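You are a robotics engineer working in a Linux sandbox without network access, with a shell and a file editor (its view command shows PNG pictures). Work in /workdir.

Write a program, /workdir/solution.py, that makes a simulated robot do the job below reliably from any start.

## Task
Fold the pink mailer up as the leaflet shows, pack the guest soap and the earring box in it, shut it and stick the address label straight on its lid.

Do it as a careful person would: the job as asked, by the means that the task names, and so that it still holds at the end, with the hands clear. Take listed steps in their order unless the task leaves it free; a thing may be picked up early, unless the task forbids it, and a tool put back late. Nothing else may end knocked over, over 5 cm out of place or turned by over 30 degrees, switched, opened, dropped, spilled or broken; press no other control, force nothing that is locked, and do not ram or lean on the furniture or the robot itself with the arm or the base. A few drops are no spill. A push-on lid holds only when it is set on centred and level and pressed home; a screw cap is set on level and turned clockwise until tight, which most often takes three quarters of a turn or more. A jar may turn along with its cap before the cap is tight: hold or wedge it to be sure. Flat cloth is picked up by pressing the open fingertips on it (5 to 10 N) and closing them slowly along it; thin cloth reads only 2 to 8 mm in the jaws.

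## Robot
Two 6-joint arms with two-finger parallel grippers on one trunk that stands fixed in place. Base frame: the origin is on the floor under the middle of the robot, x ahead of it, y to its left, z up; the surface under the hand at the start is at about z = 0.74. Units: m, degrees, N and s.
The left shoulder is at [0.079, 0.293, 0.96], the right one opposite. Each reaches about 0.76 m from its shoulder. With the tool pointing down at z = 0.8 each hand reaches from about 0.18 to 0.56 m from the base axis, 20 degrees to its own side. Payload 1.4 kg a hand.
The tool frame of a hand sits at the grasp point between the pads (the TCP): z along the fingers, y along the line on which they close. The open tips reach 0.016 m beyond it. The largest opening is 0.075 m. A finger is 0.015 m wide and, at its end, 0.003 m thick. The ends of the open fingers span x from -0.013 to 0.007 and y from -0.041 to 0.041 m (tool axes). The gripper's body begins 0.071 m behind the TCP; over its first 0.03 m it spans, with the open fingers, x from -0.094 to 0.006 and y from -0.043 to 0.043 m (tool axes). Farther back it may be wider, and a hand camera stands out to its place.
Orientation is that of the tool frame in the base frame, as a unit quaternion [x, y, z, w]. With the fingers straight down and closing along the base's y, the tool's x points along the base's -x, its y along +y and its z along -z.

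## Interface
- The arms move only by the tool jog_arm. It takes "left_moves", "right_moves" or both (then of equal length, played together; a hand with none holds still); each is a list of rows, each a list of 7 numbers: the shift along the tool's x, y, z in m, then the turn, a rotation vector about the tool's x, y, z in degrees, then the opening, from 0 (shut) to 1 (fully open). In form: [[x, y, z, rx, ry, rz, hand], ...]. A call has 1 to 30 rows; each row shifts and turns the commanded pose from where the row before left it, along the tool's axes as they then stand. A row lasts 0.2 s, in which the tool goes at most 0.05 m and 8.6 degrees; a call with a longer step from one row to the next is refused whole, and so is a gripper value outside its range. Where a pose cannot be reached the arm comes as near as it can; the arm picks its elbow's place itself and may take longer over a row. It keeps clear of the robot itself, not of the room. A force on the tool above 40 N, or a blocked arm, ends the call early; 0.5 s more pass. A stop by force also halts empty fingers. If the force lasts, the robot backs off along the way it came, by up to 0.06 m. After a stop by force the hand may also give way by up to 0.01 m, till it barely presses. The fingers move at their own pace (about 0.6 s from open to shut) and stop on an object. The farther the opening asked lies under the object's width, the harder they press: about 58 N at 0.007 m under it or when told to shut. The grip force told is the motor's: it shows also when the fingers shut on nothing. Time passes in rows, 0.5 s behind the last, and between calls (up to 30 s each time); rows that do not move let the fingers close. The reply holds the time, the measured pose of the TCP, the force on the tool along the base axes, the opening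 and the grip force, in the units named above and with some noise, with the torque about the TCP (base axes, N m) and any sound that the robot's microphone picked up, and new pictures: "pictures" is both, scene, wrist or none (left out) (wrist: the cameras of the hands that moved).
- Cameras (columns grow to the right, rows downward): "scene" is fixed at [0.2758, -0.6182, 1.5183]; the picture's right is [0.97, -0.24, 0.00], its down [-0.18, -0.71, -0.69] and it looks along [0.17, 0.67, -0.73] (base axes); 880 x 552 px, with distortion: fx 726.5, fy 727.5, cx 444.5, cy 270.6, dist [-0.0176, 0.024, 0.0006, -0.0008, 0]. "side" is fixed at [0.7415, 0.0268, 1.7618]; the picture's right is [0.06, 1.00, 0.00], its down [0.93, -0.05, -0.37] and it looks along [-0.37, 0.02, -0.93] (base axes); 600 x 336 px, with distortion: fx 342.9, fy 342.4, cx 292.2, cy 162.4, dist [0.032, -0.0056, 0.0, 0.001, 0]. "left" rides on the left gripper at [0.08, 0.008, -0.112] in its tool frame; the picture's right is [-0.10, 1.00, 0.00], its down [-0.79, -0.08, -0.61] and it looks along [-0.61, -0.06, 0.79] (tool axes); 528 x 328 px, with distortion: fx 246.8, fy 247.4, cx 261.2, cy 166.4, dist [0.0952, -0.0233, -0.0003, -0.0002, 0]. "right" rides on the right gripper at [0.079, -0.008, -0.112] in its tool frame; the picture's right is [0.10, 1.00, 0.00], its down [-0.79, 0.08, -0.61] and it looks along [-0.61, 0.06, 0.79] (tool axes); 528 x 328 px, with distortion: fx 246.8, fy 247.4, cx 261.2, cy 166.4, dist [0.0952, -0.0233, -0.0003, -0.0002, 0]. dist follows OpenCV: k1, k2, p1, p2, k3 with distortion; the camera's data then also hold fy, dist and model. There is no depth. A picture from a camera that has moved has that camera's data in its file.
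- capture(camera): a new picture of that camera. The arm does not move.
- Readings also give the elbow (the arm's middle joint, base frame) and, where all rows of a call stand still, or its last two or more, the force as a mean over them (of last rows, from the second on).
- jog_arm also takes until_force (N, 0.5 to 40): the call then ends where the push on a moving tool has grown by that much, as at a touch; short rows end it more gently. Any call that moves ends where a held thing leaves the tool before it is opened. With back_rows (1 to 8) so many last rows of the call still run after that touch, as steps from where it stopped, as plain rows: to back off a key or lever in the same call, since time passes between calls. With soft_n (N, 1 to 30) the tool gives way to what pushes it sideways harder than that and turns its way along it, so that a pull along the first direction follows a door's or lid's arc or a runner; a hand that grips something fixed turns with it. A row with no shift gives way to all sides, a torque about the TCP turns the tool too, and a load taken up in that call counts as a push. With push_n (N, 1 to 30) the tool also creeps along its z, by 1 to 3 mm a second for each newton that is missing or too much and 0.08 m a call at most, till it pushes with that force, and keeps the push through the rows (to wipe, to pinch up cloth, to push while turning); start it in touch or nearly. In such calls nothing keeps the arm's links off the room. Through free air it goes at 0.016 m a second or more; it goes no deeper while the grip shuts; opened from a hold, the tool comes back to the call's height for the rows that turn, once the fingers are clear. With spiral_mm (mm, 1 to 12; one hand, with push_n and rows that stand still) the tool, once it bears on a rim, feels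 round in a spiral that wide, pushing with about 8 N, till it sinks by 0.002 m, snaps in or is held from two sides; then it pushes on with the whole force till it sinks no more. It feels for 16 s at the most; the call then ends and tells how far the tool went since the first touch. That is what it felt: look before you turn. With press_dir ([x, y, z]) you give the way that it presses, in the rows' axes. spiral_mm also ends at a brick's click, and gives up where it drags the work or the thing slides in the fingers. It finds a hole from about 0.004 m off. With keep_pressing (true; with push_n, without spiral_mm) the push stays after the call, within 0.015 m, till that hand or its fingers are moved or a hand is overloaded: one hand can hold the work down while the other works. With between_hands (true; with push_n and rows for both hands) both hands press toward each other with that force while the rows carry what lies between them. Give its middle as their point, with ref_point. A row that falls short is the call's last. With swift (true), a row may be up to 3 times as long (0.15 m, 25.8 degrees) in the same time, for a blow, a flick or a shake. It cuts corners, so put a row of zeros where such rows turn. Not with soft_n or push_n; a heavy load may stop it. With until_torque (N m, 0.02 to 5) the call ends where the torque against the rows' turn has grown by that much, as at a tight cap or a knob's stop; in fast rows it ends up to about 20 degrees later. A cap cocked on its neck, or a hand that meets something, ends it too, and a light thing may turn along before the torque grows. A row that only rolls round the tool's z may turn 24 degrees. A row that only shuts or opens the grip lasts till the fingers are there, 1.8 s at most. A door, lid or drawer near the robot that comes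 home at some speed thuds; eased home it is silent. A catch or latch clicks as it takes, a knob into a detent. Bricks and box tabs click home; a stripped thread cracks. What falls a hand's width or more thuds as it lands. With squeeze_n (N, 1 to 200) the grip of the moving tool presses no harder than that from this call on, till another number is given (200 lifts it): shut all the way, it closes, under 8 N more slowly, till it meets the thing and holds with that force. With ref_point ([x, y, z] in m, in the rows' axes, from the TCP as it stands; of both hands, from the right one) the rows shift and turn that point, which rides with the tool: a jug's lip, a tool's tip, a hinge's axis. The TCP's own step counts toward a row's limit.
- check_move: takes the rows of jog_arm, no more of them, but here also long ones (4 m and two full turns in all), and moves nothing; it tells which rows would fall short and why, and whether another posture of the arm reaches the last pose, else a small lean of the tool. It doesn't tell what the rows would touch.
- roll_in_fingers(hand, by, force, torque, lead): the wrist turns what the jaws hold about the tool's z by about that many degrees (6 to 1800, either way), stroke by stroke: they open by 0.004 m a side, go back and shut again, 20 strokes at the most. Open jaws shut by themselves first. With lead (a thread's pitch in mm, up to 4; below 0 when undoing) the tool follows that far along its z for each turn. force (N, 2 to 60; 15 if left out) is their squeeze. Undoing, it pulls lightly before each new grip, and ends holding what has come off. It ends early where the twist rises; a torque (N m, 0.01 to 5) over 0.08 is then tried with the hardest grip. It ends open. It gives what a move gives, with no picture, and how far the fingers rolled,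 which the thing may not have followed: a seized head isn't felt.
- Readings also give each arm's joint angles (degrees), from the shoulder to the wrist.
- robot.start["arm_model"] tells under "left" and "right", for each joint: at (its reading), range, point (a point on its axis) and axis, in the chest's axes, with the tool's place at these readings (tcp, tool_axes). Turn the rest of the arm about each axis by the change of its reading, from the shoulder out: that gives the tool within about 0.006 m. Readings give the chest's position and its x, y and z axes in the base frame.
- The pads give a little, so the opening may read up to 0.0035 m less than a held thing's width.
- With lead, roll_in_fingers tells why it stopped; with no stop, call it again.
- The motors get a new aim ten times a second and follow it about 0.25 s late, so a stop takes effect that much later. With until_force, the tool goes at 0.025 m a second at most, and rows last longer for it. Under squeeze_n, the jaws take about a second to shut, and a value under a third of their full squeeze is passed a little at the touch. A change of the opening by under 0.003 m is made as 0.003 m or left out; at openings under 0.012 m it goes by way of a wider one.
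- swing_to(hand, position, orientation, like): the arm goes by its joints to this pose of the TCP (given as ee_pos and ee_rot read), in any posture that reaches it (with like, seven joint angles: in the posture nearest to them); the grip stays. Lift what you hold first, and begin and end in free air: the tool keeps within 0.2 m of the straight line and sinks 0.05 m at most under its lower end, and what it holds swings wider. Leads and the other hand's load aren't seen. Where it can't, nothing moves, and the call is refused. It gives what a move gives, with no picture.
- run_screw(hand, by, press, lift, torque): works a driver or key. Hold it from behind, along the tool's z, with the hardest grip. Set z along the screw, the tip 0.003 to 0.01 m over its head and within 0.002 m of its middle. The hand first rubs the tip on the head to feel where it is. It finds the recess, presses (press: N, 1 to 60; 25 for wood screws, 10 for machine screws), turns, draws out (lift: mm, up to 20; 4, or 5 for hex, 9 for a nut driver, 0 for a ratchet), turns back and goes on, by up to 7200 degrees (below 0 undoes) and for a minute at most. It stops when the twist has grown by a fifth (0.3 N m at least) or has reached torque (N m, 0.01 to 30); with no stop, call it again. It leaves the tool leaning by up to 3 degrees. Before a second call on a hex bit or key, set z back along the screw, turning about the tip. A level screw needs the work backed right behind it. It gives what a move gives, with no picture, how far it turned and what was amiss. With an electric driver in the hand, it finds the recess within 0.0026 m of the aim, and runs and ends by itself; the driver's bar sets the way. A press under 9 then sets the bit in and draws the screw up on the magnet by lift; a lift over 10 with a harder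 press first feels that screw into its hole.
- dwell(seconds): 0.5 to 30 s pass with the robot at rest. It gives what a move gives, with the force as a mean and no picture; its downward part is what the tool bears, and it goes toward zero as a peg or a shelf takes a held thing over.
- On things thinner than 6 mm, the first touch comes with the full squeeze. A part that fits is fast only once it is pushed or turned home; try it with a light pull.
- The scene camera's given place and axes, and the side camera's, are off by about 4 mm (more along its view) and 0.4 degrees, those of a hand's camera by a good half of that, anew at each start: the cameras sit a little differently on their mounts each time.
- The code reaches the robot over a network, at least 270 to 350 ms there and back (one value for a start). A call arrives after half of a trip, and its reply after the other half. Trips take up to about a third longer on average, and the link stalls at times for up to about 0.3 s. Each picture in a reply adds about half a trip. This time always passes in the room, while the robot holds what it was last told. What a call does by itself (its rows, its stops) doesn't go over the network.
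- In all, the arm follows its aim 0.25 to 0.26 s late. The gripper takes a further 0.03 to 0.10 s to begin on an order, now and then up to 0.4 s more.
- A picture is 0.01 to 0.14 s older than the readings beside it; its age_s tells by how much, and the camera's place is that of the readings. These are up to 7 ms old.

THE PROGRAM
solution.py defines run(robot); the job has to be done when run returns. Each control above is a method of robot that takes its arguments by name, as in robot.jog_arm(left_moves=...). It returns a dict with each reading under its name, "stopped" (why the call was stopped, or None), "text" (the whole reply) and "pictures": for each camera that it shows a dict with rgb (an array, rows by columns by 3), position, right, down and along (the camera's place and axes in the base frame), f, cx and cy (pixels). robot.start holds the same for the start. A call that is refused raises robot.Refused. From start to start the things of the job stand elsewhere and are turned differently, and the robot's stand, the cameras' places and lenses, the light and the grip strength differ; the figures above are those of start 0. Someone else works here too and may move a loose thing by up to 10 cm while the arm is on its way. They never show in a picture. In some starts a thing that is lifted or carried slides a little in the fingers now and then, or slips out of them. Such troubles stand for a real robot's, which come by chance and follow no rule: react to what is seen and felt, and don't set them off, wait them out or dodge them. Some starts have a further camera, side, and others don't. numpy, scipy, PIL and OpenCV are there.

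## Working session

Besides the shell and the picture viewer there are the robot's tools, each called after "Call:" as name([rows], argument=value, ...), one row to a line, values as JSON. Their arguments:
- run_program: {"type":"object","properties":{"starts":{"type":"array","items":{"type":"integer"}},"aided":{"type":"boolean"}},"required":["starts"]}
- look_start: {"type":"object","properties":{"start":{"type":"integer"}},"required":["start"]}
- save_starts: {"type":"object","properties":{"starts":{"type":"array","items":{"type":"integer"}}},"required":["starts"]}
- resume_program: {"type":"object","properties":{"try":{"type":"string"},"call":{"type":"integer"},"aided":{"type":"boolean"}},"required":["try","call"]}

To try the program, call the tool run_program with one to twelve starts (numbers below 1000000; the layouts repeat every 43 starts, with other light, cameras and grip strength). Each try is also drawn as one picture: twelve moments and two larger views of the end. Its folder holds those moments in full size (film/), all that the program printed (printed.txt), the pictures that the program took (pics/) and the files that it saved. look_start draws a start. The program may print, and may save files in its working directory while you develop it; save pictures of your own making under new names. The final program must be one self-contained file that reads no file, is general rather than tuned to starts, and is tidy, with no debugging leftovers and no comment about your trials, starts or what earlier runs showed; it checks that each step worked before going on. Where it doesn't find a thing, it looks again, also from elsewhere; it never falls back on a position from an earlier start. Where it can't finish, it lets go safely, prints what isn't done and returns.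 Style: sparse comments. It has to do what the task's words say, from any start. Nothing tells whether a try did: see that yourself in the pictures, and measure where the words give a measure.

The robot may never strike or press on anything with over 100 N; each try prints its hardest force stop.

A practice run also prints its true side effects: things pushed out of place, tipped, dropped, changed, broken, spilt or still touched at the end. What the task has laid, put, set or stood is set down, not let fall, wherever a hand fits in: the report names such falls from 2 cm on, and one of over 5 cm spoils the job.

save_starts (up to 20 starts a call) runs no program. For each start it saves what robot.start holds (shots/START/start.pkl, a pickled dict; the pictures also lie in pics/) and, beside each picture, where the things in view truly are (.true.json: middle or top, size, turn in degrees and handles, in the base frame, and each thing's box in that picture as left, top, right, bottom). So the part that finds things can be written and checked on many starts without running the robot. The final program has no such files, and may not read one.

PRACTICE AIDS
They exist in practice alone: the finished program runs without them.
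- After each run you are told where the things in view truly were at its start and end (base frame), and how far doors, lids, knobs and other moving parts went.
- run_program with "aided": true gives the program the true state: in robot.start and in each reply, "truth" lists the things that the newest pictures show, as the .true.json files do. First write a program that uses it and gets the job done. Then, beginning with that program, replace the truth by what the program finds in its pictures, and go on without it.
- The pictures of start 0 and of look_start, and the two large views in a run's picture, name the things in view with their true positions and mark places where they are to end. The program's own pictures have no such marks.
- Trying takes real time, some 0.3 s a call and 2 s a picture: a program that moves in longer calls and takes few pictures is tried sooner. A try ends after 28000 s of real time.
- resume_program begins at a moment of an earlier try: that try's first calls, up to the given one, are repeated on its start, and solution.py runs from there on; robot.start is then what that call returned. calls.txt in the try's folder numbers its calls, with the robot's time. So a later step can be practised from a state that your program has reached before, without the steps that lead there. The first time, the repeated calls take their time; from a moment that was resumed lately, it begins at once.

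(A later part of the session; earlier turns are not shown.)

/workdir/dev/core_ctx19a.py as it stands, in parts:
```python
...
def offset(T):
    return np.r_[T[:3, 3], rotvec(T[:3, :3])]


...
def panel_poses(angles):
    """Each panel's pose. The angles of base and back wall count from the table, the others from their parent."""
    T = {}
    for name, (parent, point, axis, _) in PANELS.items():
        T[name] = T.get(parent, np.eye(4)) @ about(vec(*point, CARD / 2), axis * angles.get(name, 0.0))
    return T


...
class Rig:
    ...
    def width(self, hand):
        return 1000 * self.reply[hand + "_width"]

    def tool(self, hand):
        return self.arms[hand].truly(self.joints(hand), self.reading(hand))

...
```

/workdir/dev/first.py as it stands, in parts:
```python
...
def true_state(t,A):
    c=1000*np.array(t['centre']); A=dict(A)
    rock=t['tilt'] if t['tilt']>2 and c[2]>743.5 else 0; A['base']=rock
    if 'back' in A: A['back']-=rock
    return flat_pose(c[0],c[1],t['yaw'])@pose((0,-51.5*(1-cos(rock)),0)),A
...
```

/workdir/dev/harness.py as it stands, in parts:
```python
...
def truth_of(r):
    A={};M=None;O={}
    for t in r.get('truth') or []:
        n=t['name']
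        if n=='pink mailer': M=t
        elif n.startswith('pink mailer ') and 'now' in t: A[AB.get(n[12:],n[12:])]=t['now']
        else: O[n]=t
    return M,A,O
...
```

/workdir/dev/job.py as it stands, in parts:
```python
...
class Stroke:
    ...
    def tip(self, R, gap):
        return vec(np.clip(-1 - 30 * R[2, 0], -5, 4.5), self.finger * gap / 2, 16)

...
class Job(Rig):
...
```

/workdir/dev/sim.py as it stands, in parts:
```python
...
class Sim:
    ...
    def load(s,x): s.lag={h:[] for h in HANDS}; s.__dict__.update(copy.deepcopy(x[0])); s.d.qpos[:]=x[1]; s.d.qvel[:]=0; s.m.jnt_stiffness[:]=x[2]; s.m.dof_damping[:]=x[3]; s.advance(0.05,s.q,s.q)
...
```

```bash
cd /workdir
grep -E "TROUBLE|##|HELPED|Error" runs/057_start177/log.txt | cut -c1-170; python3 dev/show.py 057_start177 "shut_lid|open_lid|press_lid|pin_wall" | cut -c1-170 | head -50
```

```text
## prepare 24s [337.  148.6] -45 182.0 [678. 108.]
## arrange 42s [395.  129.9] -84 [385. 130.]
## make_creases 271s [385.8 132.3] -91
## make_walls 396s [399.9  11.2] -94
   inside HELPED (np.float64(-22.27940338233214), np.float64(3.1615050491080297)) (np.float64(-40.03226311764674), np.float64(7.823262445905129))
   inside HELPED (np.float64(12.90258022431044), np.float64(-1.0396817308325694)) (np.float64(25.464364198318975), np.float64(2.829442403371729))
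## fill 468s [406.8  13.2] -96
TROUBLE close lid failed: it did not take ['shut:1198', 'until:1117']
## FAILED shut
== 057_start177

168 554s pin_wall:750 r[82 -27 64] F[5 -4 9] w0 M(-5,3,-0) soap(-43,7,11,90,t0) box(21,3,11,-90,t0) B=90 F=90 LBE=90 LFE=90 LI=97 LT=82 LW=90 LWg=102 RBE=90 RFE=90 RI=98 
169 556s pin_wall:751 r[83 -29 62] F[2 -1 14] w0 M(-5,3,-0) RI=94 RT=86
174 565s shut_lid:798 l[34 2 119] F[2 2 4] w56 r[88 -33 61] F[7 2 22] w0 M(0,-1,0) L=26 RI=85 RT=94 T=116
175 572s shut_lid:804 l[35 -25 82] F[0 -2 5] w54 r[87 -33 61] F[7 2 22] w0 M(-1,-1,0) soap(-39,3,11,90,t0) L=61
176 575s shut_lid:807 l[8 -42 113] F[3 3 -2] w68 r[88 -32 61] F[5 -1 21] w0 M(-1,-1,0) L=42 T=69
177 577s shut_lid:808 r[102 -25 82] F[-2 3 -3] w0 M(-1,-1,0) 
180 589s pin_wall:750 r[81 -27 64] F[5 -2 9] w0 M(-5,4,0) soap(-44,9,11,90,t0) box(21,5,11,-90,t0) L=25 T=62
181 591s pin_wall:751 r[83 -28 62] F[3 0 15] w0 M(-5,4,0) box(21,5,11,-90,t0) 
182 598s open_lid:768 l[27 50 173] F[-2 -9 -1] w0 M(-5,4,0) B=88 L=-24 T=83
183 599s open_lid:768 l[27 50 173] F[-2 -8 0] w0 M(-5,4,0) 
184 602s open_lid:770 l[25 -26 200] F[-1 -1 -2] w0 r[84 -28 62] F[1 1 14] w0 M(-5,4,0) L=-4 T=67
185 604s open_lid:771 r[101 -26 83] F[-3 2 -1] w0 M(-5,4,0) 
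194 632s pin_wall:750 r[82 -30 64] F[6 -4 9] w0 M(-1,1,0) soap(-41,5,11,90,t0) box(25,1,11,-90,t0) 
195 634s pin_wall:751 r[84 -32 62] F[2 2 15] w0 M(-1,1,0) 
200 643s shut_lid:798 l[31 2 115] F[1 3 3] w56 r[86 -32 61] F[4 1 18] w0 M(-0,1,1) box(26,2,11,-89,t0) L=38 T=115
201 650s shut_lid:804 l[32 -26 78] F[-1 -3 6] w45 r[86 -31 61] F[3 1 17] w0 M(-0,2,1) soap(-40,6,11,91,t0) B=91 L=70
202 653s shut_lid:807 l[12 -42 112] F[6 4 -3] w58 r[84 -32 62] F[2 -1 18] w0 M(-2,2,1,t1) soap(-41,4,12,91,t1) box(24,1,12,-89,t1) L=46 T=77
203 656s shut_lid:808 r[103 -29 82] F[-3 3 -1] w0 M(-4,-1,1) soap(-42,3,11,91,t0) box(22,-0,11,-89,t0) 
206 668s pin_wall:750 r[81 -28 64] F[4 -1 10] w0 M(-7,4,0) soap(-47,8,11,91,t0) box(18,4,11,-90,t0) L=29 T=66
207 669s pin_wall:751 r[83 -30 62] F[5 0 16] w0 M(-7,4,0) 
208 676s open_lid:768 l[27 42 173] F[-1 -8 -1] w0 M(-7,4,0) B=89 L=-21 T=84
209 678s open_lid:768 l[27 42 173] F[-1 -8 -1] w0 M(-7,4,0) 
210 680s open_lid:770 l[25 -35 198] F[2 6 1] w0 r[83 -30 62] F[2 1 16] w0 M(-7,4,0) L=-4 T=68
211 683s open_lid:771 r[100 -26 82] F[-3 3 -2] w0 M(-7,4,0) 
220 710s pin_wall:750 r[83 -30 64] F[4 -1 8] w0 M(-3,3,-0) soap(-43,6,11,91,t0) box(23,2,11,-90,t0) 
221 712s pin_wall:751 r[84 -32 62] F[4 1 18] w0 M(-4,2,-0) 
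226 722s shut_lid:798 l[32 2 116] F[1 2 3] w56 r[87 -33 61] F[6 -1 22] w0 M(-1,1,0) L=36 T=115
227 728s shut_lid:804 l[32 -25 79] F[-2 -3 6] w46 r[87 -32 61] F[7 2 24] w0 M(-1,1,0) L=68
228 731s shut_lid:807 l[10 -44 110] F[3 3 -1] w61 r[85 -32 62] F[2 0 18] w0 M(-4,-1,1) soap(-44,1,11,92,t0) box(23,-1,11,-89,t0) L=47 T=69
229 734s shut_lid:808 r[103 -28 81] F[-2 2 -2] w0 M(-4,-1,1) 
232 746s pin_wall:750 r[80 -28 64] F[6 -3 9] w0 M(-8,5,-0) soap(-47,8,11,91,t0) box(18,4,11,-90,t0) L=27 T=60
233 748s pin_wall:751 r[83 -30 62] F[3 1 16] w0 M(-8,5,-0) 
234 755s open_lid:768 l[25 47 173] F[-2 -8 0] w0 M(-8,5,-0) L=-23 T=80
235 757s open_lid:770 l[25 -31 199] F[1 6 2] w0 r[83 -30 62] F[2 1 16] w0 M(-8,5,-0) L=-4 T=66
236 760s open_lid:771 r[99 -28 83] F[-3 1 -1] w0 M(-8,5,-0) 
245 787s pin_wall:750 r[81 -30 63] F[5 -3 11] w0 M(-4,3,0) soap(-44,6,11,91,t0) box(22,2,11,-90,t0) 
246 789s pin_wall:751 r[82 -32 61] F[5 2 19] w0 M(-4,3,0) 
251 799s shut_lid:798 l[34 3 116] F[3 4 3] w56 r[86 -33 60] F[9 0 23] w0 M(-0,1,1) L=37 T=115
252 805s shut_lid:804 l[34 -25 80] F[-2 -3 5] w43 r[86 -33 60] F[8 0 23] w0 M(-1,2,1) soap(-41,5,11,90,t0) L=69
253 808s shut_lid:807 l[6 -45 108] F[3 3 -3] w57 r[85 -32 61] F[8 0 25] w0 M(-1,2,1) soap(-42,5,11,90,t0) L=61 T=105
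254 810s shut_lid:808 r[101 -30 81] F[-2 1 -1] w0 M(-4,2,1) soap(-44,4,11,90,t0) box(22,2,11,-90,t0) 
257 822s pin_wall:750 r[81 -31 63] F[4 -2 10] w0 M(-3,3,1) soap(-44,6,11,90,t0) box(22,3,11,-90,t0) 
258 824s pin_wall:751 r[83 -33 62] F[5 2 17] w0 M(-4,3,1) soap(-45,5,11,90,t0) 
259 831s open_lid:768 l[24 -15 148] F[-2 -7 0] w0 M(-4,3,1) soap(-45,6,11,90,t0) L=9 T=98
260 832s open_lid:768 l[24 -15 148] F[-3 -6 -1] w0 M(-4,3,1) 
261 835s open_lid:770 l[28 -89 176] F[3 4 0] w0 r[83 -33 61] F[7 -1 19] w0 M(-4,3,1) L=23 T=69
262 837s open_lid:771 r[101 -31 80] F[-2 2 -3] w0 M(-4,3,1) box(21,3,11,-90,t0) 
265 849s pin_wall:750 r[81 -30 64] F[4 -2 10] w0 M(-4,3,-0) soap(-45,6,11,90,t0) box(22,2,11,-90,t0) 
```

```bash
cd /workdir; for n in 171 172 177 178 182; do echo == $n; grep -E "shut_lid:(79[0-9]|80[0-7])|press_lid:82" runs/057_start$n/log.txt | grep -v "shut_lid:79[0-5]" | sed -E 's/(soap|box)\([^)]*\)//g; s/ r\[[^]]*\] F\[[^]]*\] w0//' | cut -c1-130; done; sed -n 808,830p dev/job.py | head -0
```

```text
== 171
173 543s shut_lid:798 l[ 31.5   4.9 118.4] F[1 1 4] w56.2.0 M(-5,8,0) B=90 F=90 LWg=102 L=28 RBE=90 RFE=90 RI=85 RT=94 RW=90 RWg=1
174 550s shut_lid:804 l[ 32.  -25.2  80.4] F[-3 -5  4] w42.2.0 M(-5,8,0) B=91 F=90 LWg=101 L=68 RBE=90 RFE=90 RI=85 RT=94 RW=90 RW
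175 553s shut_lid:807 l[  6.6 -42.3 112.4] F[ 3  2 -1] w56.2.0 M(-5,8,0) F=89 LT=82 LWg=101 L=48 RBE=90 RFE=91 RI=85 RT=94 RW=90 R
198 619s shut_lid:798 l[ 28.    4.4 116.1] F[2 2 2] w55.9.0 M(-5,10,-1) B=90 F=90 LWg=101 L=38 RBE=90 RFE=90 RI=85 RT=94 RW=90 RWg
199 625s shut_lid:804 l[ 29.4 -25.1  78.3] F[-3 -4  7] w38.5.0 M(-5,11,-1)  B=90 F=90 LWg=101 L=73 RBE=90 RFE=90 RI=85 RT=94 RW=90
200 628s shut_lid:807 l[  1.  -44.1 108.4] F[ 4  3 -2] w52.5.0 M(-5,11,-1) F=89 LT=82 LWg=101 L=66 RBE=90 RFE=90 RI=85 RT=94 RW=90
206 664s press_lid:820 l[-54.8 -36.3  63.6] F[ 0  1 12] w0.0.0 M(-6,10,-0)  LFE=89 LI=98 LT=82 LW=90 LWg=101 L=92 RFE=89 RI=85 RT=
207 667s press_lid:822 l[-53.3 -35.5 119.2] F[ 1 -1 -3] w0.0.0 M(-6,10,-0) LFE=89 LI=98 LT=82 LW=90 LWg=101 L=92 RFE=89 RI=85 RT=9
212 699s press_lid:820 l[-52.5 -37.2  63.7] F[ 0 -1 12] w0.0.0 M(-3,11,0) LFE=89 LI=98 LT=82 LW=90 LWg=101 L=92 RFE=89 RI=85 RT=94
213 702s press_lid:822 l[-49.6 -36.9 118.8] F[ 0  0 -2] w0.0.0 M(-3,11,0) LFE=89 LI=98 LT=82 LW=90 LWg=101 L=92 RFE=89 RI=85 RT=94
218 734s press_lid:820 l[-53.3 -36.3  63.6] F[ 1  2 11] w0.0.0 M(-4,11,0) LFE=89 LI=98 LT=82 LW=90 LWg=101 L=92 RFE=89 RI=85 RT=94
219 736s press_lid:822 l[-51.2 -34.1 118.4] F[ 2  4 -1] w0.0.0 M(-4,11,0) LFE=89 LI=98 LT=82 LW=90 LWg=101 L=92 RFE=89 RI=85 RT=94
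224 768s press_lid:820 l[-52.7 -36.7  63.5] F[ 0  1 11] w0.0.0 M(-4,11,0) LFE=89 LI=98 LT=82 LW=90 LWg=101 L=92 RFE=89 RI=85 RT=94
225 771s press_lid:822 l[-50.6 -35.4 118. ] F[ 0  2 -2] w0.0.0 M(-4,11,0) LFE=89 LI=98 LT=82 LW=90 LWg=101 L=92 RFE=89 RI=85 RT=94
== 172
185 581s shut_lid:798 l[ 31.3   4.6 115.4] F[1 4 4] w56.3.0 M(-4,0,-1) B=90 F=90 LWg=102 L=33 RBE=90 RFE=90 RI=85 RT=94 RW=90 RWg=
186 588s shut_lid:804 l[ 32.6 -24.8  79.1] F[-1 -2  5] w41.0.0 M(-4,0,-1) B=91 F=90 LWg=102 L=68 RBE=91 RFE=90 RI=85 RT=94 RW=90 R
187 591s shut_lid:807 l[  8.6 -43.1 111.1] F[ 3  3 -2] w54.5.0 M(-4,0,-1) F=89 LT=81 LWg=102 L=50 RBE=91 RFE=91 RI=85 RT=94 RW=90 
210 659s shut_lid:798 l[ 30.    5.4 115.7] F[1 3 3] w56.0.0 M(-5,-1,-0) B=89 F=90 LWg=102 L=37 RBE=90 RFE=90 RI=85 RT=94 RW=90 RWg
211 666s shut_lid:804 l[ 31.4 -25.   76.1] F[-2 -2  4] w40.5.0 M(-6,0,-0) B=90 F=90 LWg=102 L=72 RBE=91 RFE=90 RI=85 RT=94 RW=90 R
212 669s shut_lid:807 l[  4.9 -42.7 104.4] F[ 3  2 -1] w54.5.0 M(-6,0,-0) F=89 LT=81 LWg=102 L=60 RBE=91 RFE=91 RI=85 RT=94 RW=90 
245 776s shut_lid:798 l[ 34.4   5.4 117.7] F[1 3 3] w56.0.0 M(-4,-2,-1) B=89 F=89 LWg=102 L=38 RBE=91 RFE=91 RI=85 RT=94 RW=90 RWg
246 783s shut_lid:804 l[ 34.5 -26.3  77.5] F[-2 -3  5] w35.7.0 M(-4,0,-2)   B=90 F=89 LWg=102 L=74 RBE=91 RFE=91 RI=86 RT=94 RW=90
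247 786s shut_lid:807 l[  7.7 -44.5 107.2] F[ 2  2 -2] w50.0.0 M(-4,0,-2) F=89 LT=81 LWg=102 L=67 RBE=91 RFE=91 RI=86 RT=94 RW=90 
253 823s press_lid:820 l[-54.9 -35.6  62.5] F[ 0  2 10] w0.0.0 M(-2,-2,0) LFE=90 LI=98 LT=81 LW=90 LWg=102 L=92 RFE=89 RI=86 RT=94
254 826s press_lid:822 l[-49.9 -33.  117.6] F[ 0  1 -2] w0.0.0 M(-2,-2,0) LFE=90 LI=98 LT=81 LW=90 LWg=102 L=92 RFE=89 RI=86 RT=94
259 858s press_lid:820 l[-51.6 -35.7  62.1] F[ 0 -1 13] w0.0.0 M(-1,-0,-1) LFE=89 LI=98 LT=81 LW=90 LWg=102 L=92 RFE=89 RI=86 RT=9
260 860s press_lid:822 l[-49.2 -34.1 117.2] F[ 0  1 -2] w0.0.0 M(-1,-0,-1) LFE=89 LI=98 LT=81 LW=90 LWg=101 L=92 RFE=89 RI=86 RT=9
== 177
174 565s shut_lid:798 l[ 34.1   1.8 119.4] F[2 2 4] w56.4.0 M(0,-1,0) B=90 F=90 LWg=102 L=26 RBE=91 RFE=91 RI=85 RT=94 RW=90 RWg=1
175 572s shut_lid:804 l[ 34.8 -25.   82. ] F[ 0 -2  5] w53.6.0 M(-1,-1,0)  B=91 F=90 LWg=102 L=61 RBE=91 RFE=91 RI=85 RT=94 RW=90 
176 575s shut_lid:807 l[  8.  -42.1 113.4] F[ 3  3 -2] w67.5.0 M(-1,-1,0) F=89 LT=82 LWg=101 L=42 RBE=91 RFE=91 RI=85 RT=94 RW=90 
200 643s shut_lid:798 l[ 31.1   2.4 115.4] F[1 3 3] w56.3.0 M(-0,1,1)  B=89 F=90 LWg=101 L=38 RBE=90 RFE=90 RI=85 RT=94 RW=90 RWg=
201 650s shut_lid:804 l[ 31.8 -25.5  77.6] F[-1 -3  6] w44.9.0 M(-0,2,1)  B=91 F=90 LWg=101 L=70 RBE=90 RFE=90 RI=85 RT=94 RW=90 R
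202 653s shut_lid:807 l[ 11.5 -42.4 112.5] F[ 6  4 -3] w58.2.0 M(-2,2,1,t1)   F=89 LT=82 LWg=101 L=46 RBE=91 RFE=91 RI=85 RT=94 RW
226 722s shut_lid:798 l[ 31.9   2.5 116.3] F[1 2 3] w56.5.0 M(-1,1,0) B=89 F=90 LWg=101 L=36 RBE=91 RFE=91 RI=85 RT=94 RW=90 RWg=1
227 728s shut_lid:804 l[ 32.4 -25.4  79.3] F[-2 -3  6] w46.0.0 M(-1,1,0) B=90 F=90 LWg=101 L=68 RBE=91 RFE=91 RI=85 RT=94 RW=90 RW
228 731s shut_lid:807 l[  9.8 -43.8 110.5] F[ 3  3 -1] w61.3.0 M(-4,-1,1)   F=89 LT=82 LWg=101 L=47 RBE=91 RFE=91 RI=85 RT=94 RW=9
251 799s shut_lid:798 l[ 33.9   3.4 116.4] F[3 4 3] w55.9.0 M(-0,1,1) B=89 F=90 LWg=101 L=37 RBE=91 RFE=91 RI=85 RT=94 RW=90 RWg=1
252 805s shut_lid:804 l[ 33.6 -24.9  80.2] F[-2 -3  5] w43.2.0 M(-1,2,1)  B=90 F=90 LWg=101 L=69 RBE=91 RFE=91 RI=85 RT=94 RW=90 R
253 808s shut_lid:807 l[  6.  -45.  107.6] F[ 3  3 -3] w57.4.0 M(-1,2,1)  F=89 LT=82 LWg=101 L=61 RBE=91 RFE=91 RI=85 RT=94 RW=90 
== 178
164 527s shut_lid:798 l[ 28.2   5.5 116. ] F[0 2 5] w56.1.0 M(-7,1,-2)   B=90 F=90 LWg=102 L=36 RBE=89 RFE=89 RI=86 RT=93 RW=90 RW
165 534s shut_lid:804 l[ 30.2 -20.7  78.2] F[-2  0  4] w45.3.0 M(-5,4,-4)   B=91 F=90 LWg=102 L=66 RBE=90 RFE=89 RI=84 RT=95 RW=90
166 537s shut_lid:807 l[  6.9 -35.3 111.4] F[ 2  3 -2] w59.2.0 M(-5,-1,-1)   F=89 LT=80 LWg=102 L=45 RBE=90 RFE=89 RI=84 RT=95 RW=
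== 182
188 598s shut_lid:798 l[ 26.9   2.6 116.5] F[1 2 4] w55.8.0 M(-6,-4,1) B=90 F=90 LWg=102 L=29 RBE=90 RFE=89 RI=84 RT=95 RW=90 RWg=
189 604s shut_lid:804 l[ 28.5 -24.1  79.4] F[-2 -3  5] w49.3.0 M(-6,-3,0)   B=91 F=90 LWg=102 L=64 RBE=90 RFE=89 RI=84 RT=95 RW=90
190 607s shut_lid:807 l[  1.9 -40.6 112.1] F[ 3  3 -2] w63.2.0 M(-6,-4,1)   F=89 LT=82 LWg=102 L=43 RBE=90 RFE=89 RI=84 RT=95 RW=9
213 676s shut_lid:798 l[ 27.5   4.8 117.1] F[1 3 3] w56.6.0 M(-5,-2,1) B=90 F=90 LWg=101 L=35 RBE=89 RFE=89 RI=84 RT=95 RW=90 RWg=
214 682s shut_lid:804 l[ 29.  -25.3  79.7] F[-1 -2  4] w43.0.0 M(-5,-1,1)   B=91 F=90 LWg=101 L=66 RBE=90 RFE=89 RI=84 RT=95 RW=90
215 686s shut_lid:807 l[  3.1 -43.2 112.4] F[ 2  0 -2] w61.1.0 M(-5,-1,1) F=89 LT=82 LWg=101 L=47 RBE=90 RFE=89 RI=84 RT=95 RW=90 
236 752s shut_lid:798 l[ 30.7   8.6 119.5] F[1 1 2] w56.0.0 M(-8,0,-1)   B=89 F=90 LWg=101 L=30 RBE=91 RFE=91 RI=85 RT=94 RW=90 RW
237 759s shut_lid:804 l[ 30.7 -24.9  81.2] F[-2 -2  5] w40.6.0 M(-8,0,-1)  B=91 F=90 LWg=101 L=66 RBE=91 RFE=91 RI=86 RT=94 RW=90 
238 761s shut_lid:807 l[  2.1 -44.1 112.1] F[ 2  2 -1] w55.0.0 M(-8,0,-1) F=90 LT=82 LWg=101 L=49 RBE=91 RFE=91 RI=86 RT=94 RW=90 
259 827s shut_lid:798 l[ 28.7   8.4 117. ] F[2 4 2] w56.2.0 M(-11,3,-2)   B=89 F=90 LWg=101 L=31 RBE=91 RFE=91 RI=86 RT=94 RW=90 R
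260 834s shut_lid:804 l[ 28.5 -23.5  80.9] F[-1 -3  5] w41.0.0 M(-11,3,-2)  B=91 F=90 LWg=101 L=66 RBE=91 RFE=91 RI=86 RT=94 RW=90
261 837s shut_lid:807 l[ -0.8 -43.1 110.2] F[ 1  0 -3] w54.9.0 M(-11,3,-2) F=90 LT=82 LWg=101 L=64 RBE=91 RFE=91 RI=86 RT=94 RW=90
267 874s press_lid:820 l[-58.1 -37.8  62.2] F[ 1 -1  8] w0.0.0 M(-5,-1,0)  LFE=89 LI=97 LT=82 LW=90 LWg=101 L=92 RFE=89 RI=86 RT=9
268 876s press_lid:822 l[-56.2 -35.4 118.8] F[-1  0 -2] w0.0.0 M(-5,-1,0) LFE=89 LI=97 LT=82 LW=90 LWg=101 L=92 RFE=89 RI=86 RT=94
```

```bash
cd /workdir; cat /tmp/b3.py; ls /tmp/t_shut*; cat /tmp/t_shut3.py | head -60; cat dev/pics.py
```

```text
import sys; sys.path.insert(0,'/tmp')
import ts; from ts import *
def trial(dx=0,dy=0,dz=0,dl=0,verbose=0,film=0,**kw):
    sim=make(**kw); out=[]; j=jobfor(sim,out,dx,dy,dz,dl,verbose); start(sim,j); j.work=M; j.keep_box=lambda:0
    if film or verbose>1: sim.film=[]
    for _ in range(4):
        if j.tucked(): break
        out.append('|')
        try: j.close_lid()
        except Trouble as e: out.append(str(e))
        j.clear()
    m=inv(M)@sim.mailer(); a=sim.angles(); tip=at(panel_poses(a)['tuck'],(0,267,1.5))
    if film: sim.sheet(M,film,(0,0,100),(-1,-.25,.2),20,300)
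    return ('OK ' if tip[1]>-50 and tip[2]<59 else 'NO ')+' '.join(out)+f' M{m[:2,3].round()} {yaw_of(m):.0f}'
ts.trial=trial; ts.PAR=object
if __name__=='__main__':
  for a in sys.argv[1:]:
    kw=eval('dict('+a+')'); n=kw.pop('n',16); import multiprocessing as mp
    cs=CASES[:n]
    with mp.Pool(2) as p: R=p.map(ts.one,[{**c,**kw} for c in cs],1)
    for c,r in zip(cs,R): print(r,c)
    print(kw,sum(r.startswith('OK') for r in R),'/',len(R))
/tmp/t_shut.py
/tmp/t_shut2.py
/tmp/t_shut3.py
import sys; sys.path.insert(0,'/tmp')
from t_shut2 import *
def trial(T0=92,mu=.7,dy=0,dz=0,L0=0):
    sim=make(T0,mu); out=[]
    class J(Job):
        def run(j,*s,**k):
            Job.run(j,*s,**k); a=sim.angles(); out.append(f"{a['lid']:.0f}/{a['tuck']:.0f}")
    j=J(sim); j.M=pose(at(M,(0,dy,dz)),M[:3,:3]); j.angles=dict(lid=L0,back=90,tuck=T0); j.shut_lid('left'); m=inv(M)@sim.mailer()
    return ' '.join(out)+f' M{m[:2,3].round()} {yaw_of(m):.0f}'
for kw in [dict(),dict(mu=.55),dict(dy=7),dict(dy=-7),dict(dz=4),dict(dz=-4),dict(T0=78),dict(T0=107),dict(T0=107,mu=.55,dy=6),dict(T0=110,dz=4,dy=-6),dict(T0=107,dz=4,dy=6),dict(T0=107,dz=-4,dy=-6),dict(T0=110,dy=-9),dict(T0=100,dy=9,mu=.6)]: print(kw,trial(**kw))
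"pics.py RUN n:cam n:cam ... [s=scale] [w=cols]"
import sys,pickle,numpy as np,cv2
L={e['n']:e for e in pickle.load(open(f'/workdir/runs/{sys.argv[1]}/log.pkl','rb'))}; o=dict(a.split('=') for a in sys.argv[2:] if '=' in a); sc=float(o.get('s',1)); ims=[]
for a in sys.argv[2:]:
    if '=' in a: continue
    n,c=a.split(':'); c={'l':'left','r':'right','s':'scene','d':'side'}[c]; p=L[int(n)]['pictures'].get(c)
    im=np.zeros((328,528,3),np.uint8) if p is None else np.ascontiguousarray(p['rgb']); im=cv2.resize(im,(int(528*sc),int(328*sc)),interpolation=cv2.INTER_CUBIC if sc>1 else cv2.INTER_AREA); cv2.putText(im,a,(4,14),0,.5,(255,255,0),1); ims.append(im)
W=int(o.get('w',3)); ims+=[ims[0]*0]*(-len(ims)%W); cv2.imwrite('/workdir/out/a.png',np.vstack([np.hstack(ims[i:i+W]) for i in range(0,len(ims),W)])[...,::-1])
```

```bash
cd /workdir; cat > /tmp/sh.py <<'E'
import sys,pickle,glob; sys.path.insert(0,'/workdir/dev')
from first import *
for d in sys.argv[1:]:
    L=pickle.load(open(f'/workdir/runs/{d}/log.pkl','rb')); S=pickle.load(open(f'/workdir/runs/{d}/states.pkl','rb')); print('==',d); out=[]
    for e in L:
        if not e['tag'].startswith(('shut_lid','watch')) or not e.get('truth') or 'left_moves' not in e.get('kw',{}): continue
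        if e['tag'].startswith('watch') and e['A'].get('tuck',0)<95: continue
        t,A,O=truth_of(e); st=pickle.loads(S[e['n']]); j=Job.__new__(Job); j.__dict__.update(st); j.reply=e
        M=st.get('bias',np.eye(4))@true_state(t,{})[0] if t else j.M; A=e['A']; T=inv(M)@j.tool('left'); w=j.width('left')
        f=at(T,(-1,np.sign(-T[1,1])*w/2,16)); b=at(T,(-1,-np.sign(-T[1,1])*w/2,16)); P=panel_poses({'back':A['back'],'lid':A['lid'],'tuck':A['tuck']})
        ft=at(inv(P['tuck']),f); bl=at(inv(P['lid']),b); tip=at(P['tuck'],(0,267,1.5))
        print(e['n'],f"B{A['back']:.0f} L{A['lid']:.0f} T{A['tuck']:.0f} w{w:.0f} g{e['left_grasp_force']:.0f} front{f} r={ft[1]-212:.0f},{ft[2]:.0f} back r={212-bl[1]:.0f},{bl[2]:.0f} tuck tip{tip[1:]} tilt{np.degrees(np.arctan2(T[2,1],abs(T[1,1]))):.0f}", 'dM',offset(inv(M)@e['M'])[[0,1,5]])
E
python3 /tmp/sh.py 057_start171 057_start172 057_start177 057_start182
```

```text
== 057_start171
169 B90 L5 T116 w56 g2 front[ 33.9   3.5 145.1] r=44,-4 back r=19,-12 tuck tip[ -3.3 134.3] tilt-2 dM [ 5.2 -2.4  1. ]
173 B90 L28 T116 w56 g1 front[ 33.9 -21.9 119. ] r=42,-1 back r=42,-9 tuck tip[-27.2 107.3] tilt-1 dM [ 2.5  1.4 -0.1]
174 B91 L68 T116 w42 g12 front[ 34.5 -41.2  68.4] r=30,1 back r=36,-6 tuck tip[-38.4  43.2] tilt35 dM [ 2.5  1.4 -0.1]
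175 B91 L48 T87 w56 g1 front[  9.4 -63.6  96.1] r=49,-5 back r=4,-5 tuck tip[-63.1  87.1] tilt36 dM [ 2.5  1.4 -0.1]
194 B89 L16 T115 w56 g2 front[ 30.3   0.8 143.1] r=29,-3 back r=25,-24 tuck tip[-16.2 122.3] tilt-2 dM [ 2.6 -0.4  1.3]
198 B90 L38 T115 w56 g2 front[ 31.1 -23.3 116.7] r=28,-0 back r=45,-16 tuck tip[-33.9  92. ] tilt-1 dM [ 2.6 -0.4  1.3]
199 B90 L73 T115 w38 g6 front[ 33.1 -41.6  67.5] r=24,0 back r=33,-6 tuck tip[-36.2  37.4] tilt35 dM [ 2.7 -1.3  1.3]
200 B90 L66 T104 w52 g0 front[  5.6 -66.8  93.4] r=13,-23 back r=6,-25 tuck tip[-49.4  48. ] tilt35 dM [ 2.7 -1.3  1.3]
228 B90 L92 T104 w0 g38 front[-98.5  -3.7  53.5] r=18,43 back r=44,9 tuck tip[-33.6   6.4] tilt1 dM [ 0.8 -7.   0.4]
== 057_start172
181 B90 L11 T116 w56 g1 front[ 32.9   2.2 142.6] r=35,-2 back r=24,-20 tuck tip[-11.9 127.7] tilt-2 dM [ 3.4 -0.7  0.5]
185 B90 L33 T115 w56 g2 front[ 34.1 -24.8 115.6] r=36,-1 back r=45,-12 tuck tip[-32.7  97.9] tilt-1 dM [ 2.9 -1.3  0.1]
186 B91 L68 T116 w41 g10 front[ 35.6 -42.8  67.1] r=31,-1 back r=34,-4 tuck tip[-38.4  43.2] tilt35 dM [ 2.9 -1.3  0.1]
187 B91 L50 T84 w54 g1 front[ 12.  -66.4  94.8] r=49,-5 back r=3,-3 tuck tip[-66.3  86.2] tilt36 dM [ 2.9 -1.3  0.1]
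206 B89 L8 T116 w56 g2 front[ 33.5   9.7 146.4] r=33,-2 back r=19,-22 tuck tip[ -6.5 131.7] tilt-1 dM [ 4.  -0.2 -0. ]
210 B89 L37 T115 w56 g1 front[ 33.8 -22.9 115.8] r=32,-0 back r=46,-14 tuck tip[-32.5  94.9] tilt-1 dM [ 4.  -0.2 -0. ]
211 B90 L72 T116 w40 g9 front[ 35.5 -42.8  64.3] r=28,-1 back r=34,-4 tuck tip[-36.2  38.2] tilt35 dM [ 4.1 -1.2 -0. ]
212 B90 L60 T105 w54 g0 front[  9.4 -66.1  88.4] r=30,-22 back r=8,-12 tuck tip[-49.5  58.6] tilt35 dM [ 4.1 -1.2 -0. ]
215 B90 L60 T105 w0 g41 front[-173.4  -86.8  196.3] r=-68,-70 back r=-87,-47 tuck tip[-49.5  58.6] tilt1 dM [-0.3  0.5 -0.7]
223 B89 L60 T104 w0 g42 front[-169.7  -91.5  193.8] r=-60,-78 back r=-91,-38 tuck tip[-49.5  60.8] tilt0 dM [0.5 1.2 0.2]
241 B89 L10 T116 w56 g1 front[ 38.6  11.7 147.7] r=29,-2 back r=17,-26 tuck tip[ -7.8 130.1] tilt1 dM [ 9.1 -2.   0.8]
245 B89 L38 T115 w56 g2 front[ 36.7 -21.3 117.9] r=29,0 back r=45,-17 tuck tip[-32.4  94. ] tilt-1 dM [2.5 1.2 0.1]
246 B90 L74 T116 w36 g10 front[ 38.2 -41.1  67.1] r=24,0 back r=31,-4 tuck tip[-35.1  36.9] tilt35 dM [ 2.8 -0.8  1.1]
247 B90 L67 T103 w50 g0 front[ 12.  -65.6  92.5] r=14,-22 back r=6,-22 tuck tip[-49.1  47.6] tilt35 dM [ 2.8 -0.8  1.1]
263 B90 L92 T103 w0 g45 front[-97.9  -4.   52.1] r=19,42 back r=43,11 tuck tip[-34.2   7.4] tilt4 dM [ 0.7 -8.7  5.2]
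264 B90 L92 T103 w0 g44 front[-97.7  -3.4  51.8] r=20,42 back r=44,11 tuck tip[-34.2   7.4] tilt2 dM [ 2.5 -4.6  3.5]
== 057_start177
170 B90 L8 T116 w56 g2 front[ 33.5  -5.5 142.2] r=46,-7 back r=23,-9 tuck tip[ -8.4 130.6] tilt-3 dM [ 4.2 -2.4  0.2]
174 B90 L26 T116 w56 g2 front[ 32.9 -24.9 120.3] r=45,-4 back r=39,-6 tuck tip[-26.6 108.5] tilt-1 dM [-0.9  1.5 -0.1]
175 B91 L61 T116 w54 g5 front[ 34.9 -45.2  66.9] r=43,-4 back r=37,-6 tuck tip[-40.3  54.5] tilt36 dM [ 0.1  1.6 -0.1]
176 B91 L42 T69 w68 g0 front[  8.5 -67.2  93.4] r=61,21 back r=3,-2 tuck tip[-69.5 113.5] tilt38 dM [ 0.1  1.6 -0.1]
196 B89 L10 T116 w56 g1 front[ 30.2   5.6 147.8] r=34,-6 back r=18,-20 tuck tip[ -7.5 130.4] tilt-2 dM [ 0.9 -0.4 -0. ]
200 B89 L38 T115 w56 g2 front[ 30.6 -26.2 116.4] r=31,-3 back r=44,-13 tuck tip[-33.   93.2] tilt-1 dM [-0.2 -0.2 -0.6]
201 B91 L70 T116 w45 g7 front[ 31.3 -45.3  65.2] r=30,-4 back r=34,-6 tuck tip[-37.4  40.6] tilt35 dM [-0.  -1.1 -0.6]
202 B91 L46 T77 w58 g8 front[ 13.3 -66.6  95.4] r=56,6 back r=1,-0 tuck tip[-67.8  99.6] tilt37 dM [ 1.9 -0.9 -0.6]
222 B89 L8 T116 w56 g2 front[ 32.3   4.6 147.5] r=37,-6 back r=18,-18 tuck tip[ -6.8 131.2] tilt-2 dM [ 3.3 -1.6  0.4]
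226 B89 L36 T115 w56 g2 front[ 32.2 -26.1 117.2] r=33,-4 back r=43,-12 tuck tip[-32.   95.6] tilt-1 dM [ 0.7 -0.2 -0.4]
227 B90 L68 T115 w46 g6 front[ 32.9 -44.5  66.5] r=32,-3 back r=34,-6 tuck tip[-37.9  43.9] tilt35 dM [ 0.7 -0.2 -0.4]
228 B90 L47 T69 w61 g0 front[ 12.  -66.5  92.8] r=57,16 back r=4,-1 tuck tip[-71.3 106.5] tilt37 dM [ 3.5  2.1 -1.4]
247 B89 L9 T116 w56 g2 front[ 33.3   5.3 148.1] r=35,-6 back r=17,-19 tuck tip[ -7.2 130.9] tilt-1 dM [ 3.6 -1.8  0.1]
251 B89 L37 T115 w56 g2 front[ 33.2 -25.2 117.5] r=32,-3 back r=43,-13 tuck tip[-32.3  94.8] tilt-1 dM [-0.2 -0.5 -0.4]
252 B90 L69 T116 w43 g9 front[ 34.1 -44.1  68.3] r=29,-3 back r=32,-6 tuck tip[-37.3  43.1] tilt35 dM [ 0.9 -1.3 -0.4]
253 B90 L61 T105 w57 g0 front[  6.6 -69.6  91.4] r=26,-27 back r=4,-18 tuck tip[-49.2  57. ] tilt36 dM [ 0.9 -1.3 -0.4]
256 B90 L61 T105 w0 g39 front[-170.5  -93.4  197.9] r=-71,-75 back r=-93,-47 tuck tip[-49.3  57.2] tilt0 dM [ 2.8 -1.3 -0.3]
== 057_start182
186 B90 L9 T116 w56 g1 front[ 27.6   0.2 141.6] r=41,-3 back r=24,-15 tuck tip[ -9.3 130. ] tilt-2 dM [-0.6 -2.2  1.5]
188 B90 L29 T116 w56 g2 front[ 27.9 -23.5 117.2] r=40,-1 back r=44,-9 tuck tip[-29.9 103.6] tilt-2 dM [1.  1.7 0.1]
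189 B91 L64 T116 w49 g5 front[ 30.6 -42.8  64.9] r=41,-2 back r=38,-3 tuck tip[-39.3  50.9] tilt35 dM [1.1 0.7 1.1]
190 B91 L43 T67 w63 g0 front[  3.6 -64.1  93. ] r=57,23 back r=5,0 tuck tip[-69.8 114.1] tilt37 dM [1.  1.7 0.1]
209 B89 L6 T116 w56 g1 front[ 27.4  11.2 147.9] r=34,-3 back r=16,-22 tuck tip[ -4.5 133.2] tilt0 dM [ 0.  -1.9  0.9]
213 B90 L35 T115 w57 g1 front[ 28.  -23.1 117.4] r=32,-1 back r=45,-14 tuck tip[-32.5  96.6] tilt-1 dM [ 0.3 -0.   0.7]
214 B91 L66 T116 w43 g8 front[ 30.  -43.6  67.2] r=33,-2 back r=34,-4 tuck tip[-39.   45.2] tilt35 dM [ 0.4 -1.   0.7]
215 B91 L47 T67 w61 g0 front[  4.6 -68.8  94.3] r=56,14 back r=3,-2 tuck tip[-73.6 105.9] tilt36 dM [ 0.4 -1.   0.7]
234 B89 L4 T115 w56 g1 front[ 37.5  12.1 148.7] r=36,-3 back r=14,-20 tuck tip[ -2.4 135.1] tilt0 dM [ 9.4 -3.3  0.6]
236 B89 L30 T115 w56 g1 front[ 35.  -20.7 119.4] r=38,-1 back r=42,-12 tuck tip[-28.6 104.1] tilt0 dM [ 3.9 -2.4  2. ]
237 B91 L66 T116 w41 g12 front[ 36.2 -42.7  69.2] r=32,-1 back r=33,-3 tuck tip[-39.1  46.3] tilt36 dM [ 3.9 -2.4  2. ]
238 B91 L49 T81 w55 g1 front[  8.8 -68.7  95.7] r=51,-4 back r=0,-2 tuck tip[-67.7  89.3] tilt36 dM [ 3.9 -2.4  2. ]
257 B89 L4 T115 w56 g1 front[ 38.6  10.8 147.9] r=38,-3 back r=15,-18 tuck tip[ -1.6 135.7] tilt-0 dM [10.6 -2.3  0.4]
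259 B89 L31 T115 w56 g0 front[ 35.8 -23.4 116.8] r=41,-2 back r=43,-9 tuck tip[-29.  103.4] tilt0 dM [ 6.4 -5.3  3. ]
260 B91 L66 T116 w41 g7 front[ 37.1 -43.9  68.9] r=32,-2 back r=32,-3 tuck tip[-39.1  46. ] tilt35 dM [ 6.4 -5.3  3. ]
261 B91 L64 T106 w55 g0 front[  9.5 -70.7  94.2] r=14,-27 back r=4,-25 tuck tip[-49.   49.7] tilt36 dM [ 6.4 -5.3  3. ]
271 B91 L92 T106 w0 g42 front[-97.4  -7.5  53.1] r=18,40 back r=41,8 tuck tip[-32.1   5.6] tilt3 dM [  3.7 -10.    4.8]
272 B91 L92 T106 w0 g42 front[-97.6  -6.2  52.9] r=18,41 back r=43,8 tuck tip[-32.1   5.6] tilt1 dM [ 5.3 -9.4  1.3]
```

```bash
cd /workdir; cat dev/show.py | head -30; grep -E "TROUBLE|##|HELPED|Error" runs/057_start178/log.txt | cut -c1-190; python3 dev/show.py 057_start178 166-190 | cut -c1-170
```

```text
"show.py RUN [from-to | regex]: log lines with only the angles that changed"
import sys,glob,re
arg=sys.argv[2] if len(sys.argv)>2 else '0-9999'; rng=re.fullmatch(r'(\d+)-(\d+)',arg)
for d in sorted(glob.glob(f'/workdir/runs/{sys.argv[1]}*')):
    print('==',d.split('/')[-1]); last={}; cur={}; n=0; on=False
    for l in open(d+'/log.txt'):
        l=l.rstrip(); cur.update(re.findall(r' ([A-Za-z]{1,3})=(-?\d+)',l))
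        if re.match(r'\d+ \d+s',l):
            n=int(l.split()[0]); ch={k:v for k,v in sorted(cur.items()) if abs(int(v)-int(last.get(k,0)))>1}
            l=re.sub(r' [A-Za-z]{1,3}=-?\d+','',l); l=re.sub(r'(-?\d+\.\d?)(?=[ \]])',lambda m:str(round(float(m.group(1)))),l); l=re.sub(r' +\]',']',re.sub(r'\[ +','[',re.sub(' +',' ',l)))
            if 'retreat' in l: l=re.sub(r' [lr]\[-?(1[7-9]|20)\d -?\d+ [12]\d\d\] F\[[^\]]*\] w\d+','',l)
            l=l.replace('(right hand): the force on the tool passed its limit','R').replace('(left hand): the force on the tool passed its limit','L')+' '+' '.join(f'{k}={v}' for k,v in ch.items())
            on=int(rng[1])<=n<=int(rng[2]) if rng else bool(re.search(arg,l))
            if ' look:' in l and not ch: continue
            if on: print('\n'+l[:230],end=''); last.update(ch)
            elif rng: last.update(ch)
        elif l.startswith('  '):
            if on or not rng and re.search(arg,l): print(' |'+l[2:150],end='')
        elif on: print('\n'+l[:100],end='')
    print()
## prepare 24s [462.6  11.5] -67 277.0 [774.5  11.7]
## arrange 38s [424.    5.8] -85 [402.  10.]
## make_creases 236s [406.7  12.9] -97
## make_walls 355s [402.7   9.4] -96
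   inside HELPED (np.float64(-23.909631448876226), np.float64(-0.27136823027495893)) (np.float64(-36.30283730607228), np.float64(3.8151317225450043))
   inside HELPED (np.float64(15.910946061976134), np.float64(2.4422598379250644)) (np.float64(28.178982197898552), np.float64(5.87251191826914))
## fill 424s [412.4   7.5] -96
TROUBLE a place is out of reach ['fetch_box:1177', 'arrive:58', 'cross:893', 'eased:798']
TROUBLE a place is out of reach ['fetch_box:1177', 'arrive:58', 'cross:893', 'eased:798']
TROUBLE a place is out of reach ['fetch_box:1177', 'arrive:58', 'cross:893', 'eased:798']
TROUBLE a pose is out of reach ['close_lid:837', 'shut_lid:788', 'arrive:58', 'cross:895']
TROUBLE a place is out of reach ['fetch_box:1177', 'arrive:58', 'cross:893', 'eased:798']
TROUBLE a place is out of reach ['fetch_box:1177', 'arrive:58', 'cross:893', 'eased:798']
TROUBLE a place is out of reach ['fetch_box:1177', 'arrive:58', 'cross:893', 'eased:798']
TROUBLE a pose is out of reach ['close_lid:837', 'shut_lid:788', 'arrive:58', 'cross:895']
TROUBLE a place is out of reach ['fetch_box:1177', 'arrive:58', 'cross:893', 'eased:798']
TROUBLE a place is out of reach ['fetch_box:1177', 'arrive:58', 'cross:893', 'eased:798']
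TROUBLE a place is out of reach ['fetch_box:1177', 'arrive:58', 'cross:893', 'eased:798']
TROUBLE a pose is out of reach ['close_lid:837', 'shut_lid:788', 'arrive:58', 'cross:895']
TROUBLE a place is out of reach ['fetch_box:1177', 'arrive:58', 'cross:893', 'eased:798']
TROUBLE a place is out of reach ['fetch_box:1177', 'arrive:58', 'cross:893', 'eased:798']
TROUBLE a place is out of reach ['fetch_box:1177', 'arrive:58', 'cross:893', 'eased:798']
TROUBLE a pose is out of reach ['close_lid:837', 'shut_lid:788', 'arrive:58', 'cross:895']
TROUBLE a place is out of reach ['fetch_box:1177', 'arrive:58', 'cross:893', 'eased:798']
TROUBLE a place is out of reach ['fetch_box:1177', 'arrive:58', 'cross:893', 'eased:798']
TROUBLE a place is out of reach ['fetch_box:1177', 'arrive:58', 'cross:893', 'eased:798']
TROUBLE a pose is out of reach ['close_lid:837', 'shut_lid:788', 'arrive:58', 'cross:895']
TROUBLE a place is out of reach ['fetch_box:1177', 'arrive:58', 'cross:893', 'eased:798']
TROUBLE a place is out of reach ['fetch_box:1177', 'arrive:58', 'cross:893', 'eased:798']
TROUBLE a place is out of reach ['fetch_box:1177', 'arrive:58', 'cross:893', 'eased:798']
TROUBLE a pose is out of reach ['close_lid:837', 'shut_lid:788', 'arrive:58', 'cross:895']
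TROUBLE a place is out of reach ['fetch_box:1177', 'arrive:58', 'cross:893', 'eased:798']
TROUBLE a place is out of reach ['fetch_box:1177', 'arrive:58', 'cross:893', 'eased:798']
TROUBLE a place is out of reach ['fetch_box:1177', 'arrive:58', 'cross:893', 'eased:798']
TROUBLE a pose is out of reach ['close_lid:837', 'shut_lid:788', 'arrive:58', 'cross:895']
TROUBLE close lid failed: a pose is out of reach ['shut:1198', 'until:1117']
## FAILED shut
== 057_start178

166 537s shut_lid:807 l[7 -35 111] F[2 3 -2] w59 r[86 -28 60] F[-2 0 9] w0 M(-5,-1,-1) soap(-36,2,12,-92,t0) box(30,4,12,88,t0) L=45 T=69
167 539s shut_lid:808 r[103 -27 82] F[-2 2 -2] w0 M(-5,-1,-1) 
168 544s retreat:284 M(-66,-22,-34) soap(-91,3,12,-126,t0) box(-43,-38,12,52,t0) L=27 T=55 | seeF 0.83 1.3s [1 0 0] RT:81/95
171 552s watch:234 l[-94 -170 196] F[-2 2 1] w0 r[93 -27 75] F[4 1 1] w0 M(-4,-8,1)  | see 1.13 0.0s [1 1 0] RT:81/95 RI:99/84
172 554s pin_wall:750 r[78 -27 66] F[6 0 9] w0 M(-17,-8,1) soap(-52,-1,12,-91,t0) box(12,-9,12,87,t0) 
173 556s pin_wall:751 r[80 -29 64] F[3 1 13] w0 M(-17,-8,1) soap(-53,-2,12,-91,t0) 
174 563s open_lid:768 l[24 51 173] F[2 -8 -1] w0 M(-17,-8,1) B=88 L=-26 T=81
175 566s open_lid:770 l[25 -24 198] F[-1 5 1] w0 r[80 -29 64] F[0 0 14] w0 M(-17,-8,1) box(11,-10,12,87,t0) L=-4 T=66
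176 569s open_lid:771 r[97 -30 86] F[-3 0 -2] w0 M(-17,-8,1) 
177 574s retreat:284 l[-94 -171 195] F[-1 1 1] w0 M(-17,-8,1)  | seeF 0.84 0.4s [-1 -1  0] RT:81/94 RI:99/85
TROUBLE a place is out of reach ['fetch_box:1177', 'arrive:58', 'cross:893', 'eased:798']
178 576s retreat:284 l[-93 -171 196] F[4 -2 -2] w0 M(-3,-8,1)  | seeF 0.84 0.0s [-1 -2  0] RT:81/94 RI:99/85
TROUBLE a place is out of reach ['fetch_box:1177', 'arrive:58', 'cross:893', 'eased:798']
179 578s retreat:284 l[-94 -170 196] F[2 -1 0] w0 M(-2,-6,1)  | seeF 0.81 0.0s [-2 -3  0] RT:81/94 RI:99/85
TROUBLE a place is out of reach ['fetch_box:1177', 'arrive:58', 'cross:893', 'eased:798']
180 580s retreat:284 l[-94 -170 196] F[2 0 0] w0 M(-2,-6,1)  | seeF 0.86 0.0s [-2 -2  0] RT:81/94 RI:99/85
181 586s watch:234 l[-94 -170 196] F[1 0 0] w0 r[93 -28 76] F[3 0 1] w0 M(-2,-6,1)  | see 0.93 0.0s [-1  2  0] RT:81/94 RI:99/85
182 589s pin_wall:750 r[78 -27 67] F[5 -1 9] w0 M(-15,-9,0) soap(-49,-3,12,-91,t0) box(15,-10,12,86,t0) RI=86
183 591s pin_wall:751 r[82 -29 65] F[0 0 12] w0 M(-15,-9,0) 
TROUBLE a pose is out of reach ['close_lid:837', 'shut_lid:788', 'arrive:58', 'cross:895']
184 596s retreat:284 l[-94 -171 196] F[1 -2 -1] w0 M(-14,-10,0)  | seeF 0.83 0.4s [0 0 0] RT:81/94 RI:99/86
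TROUBLE a place is out of reach ['fetch_box:1177', 'arrive:58', 'cross:893', 'eased:798']
185 599s retreat:284 l[-91 -171 195] F[3 -1 -2] w0 M(-3,-9,1)  | seeF 0.85 0.0s [-1 -2  1] RT:81/94 RI:99/86
TROUBLE a place is out of reach ['fetch_box:1177', 'arrive:58', 'cross:893', 'eased:798']
186 601s retreat:284 l[-92 -170 196] F[1 1 1] w0 M(-2,-7,1)  | seeF 0.83 0.0s [-1 -2  1] RT:81/94 RI:99/86
TROUBLE a place is out of reach ['fetch_box:1177', 'arrive:58', 'cross:893', 'eased:798']
187 603s retreat:284 l[-92 -170 196] F[0 1 0] w0 M(-2,-7,1)  | seeF 0.84 0.0s [-1 -2  1] RT:81/94 RI:99/86
188 609s watch:234 l[-92 -170 196] F[1 -1 0] w0 r[93 -27 76] F[4 0 2] w0 M(-2,-7,1)  | see 0.92 0.1s [-1  2  1] RT:81/94 RI:99/86
189 611s pin_wall:750 r[78 -27 67] F[7 -2 9] w0 M(-16,-10,1) soap(-50,-2,12,-92,t0) box(14,-11,12,86,t0) 
190 613s pin_wall:751 r[81 -30 65] F[0 0 13] w0 M(-16,-10,1) 
TROUBLE a pose is out of reach ['close_lid:837', 'shut_lid:788', 'arrive:58', 'cross:895']
```

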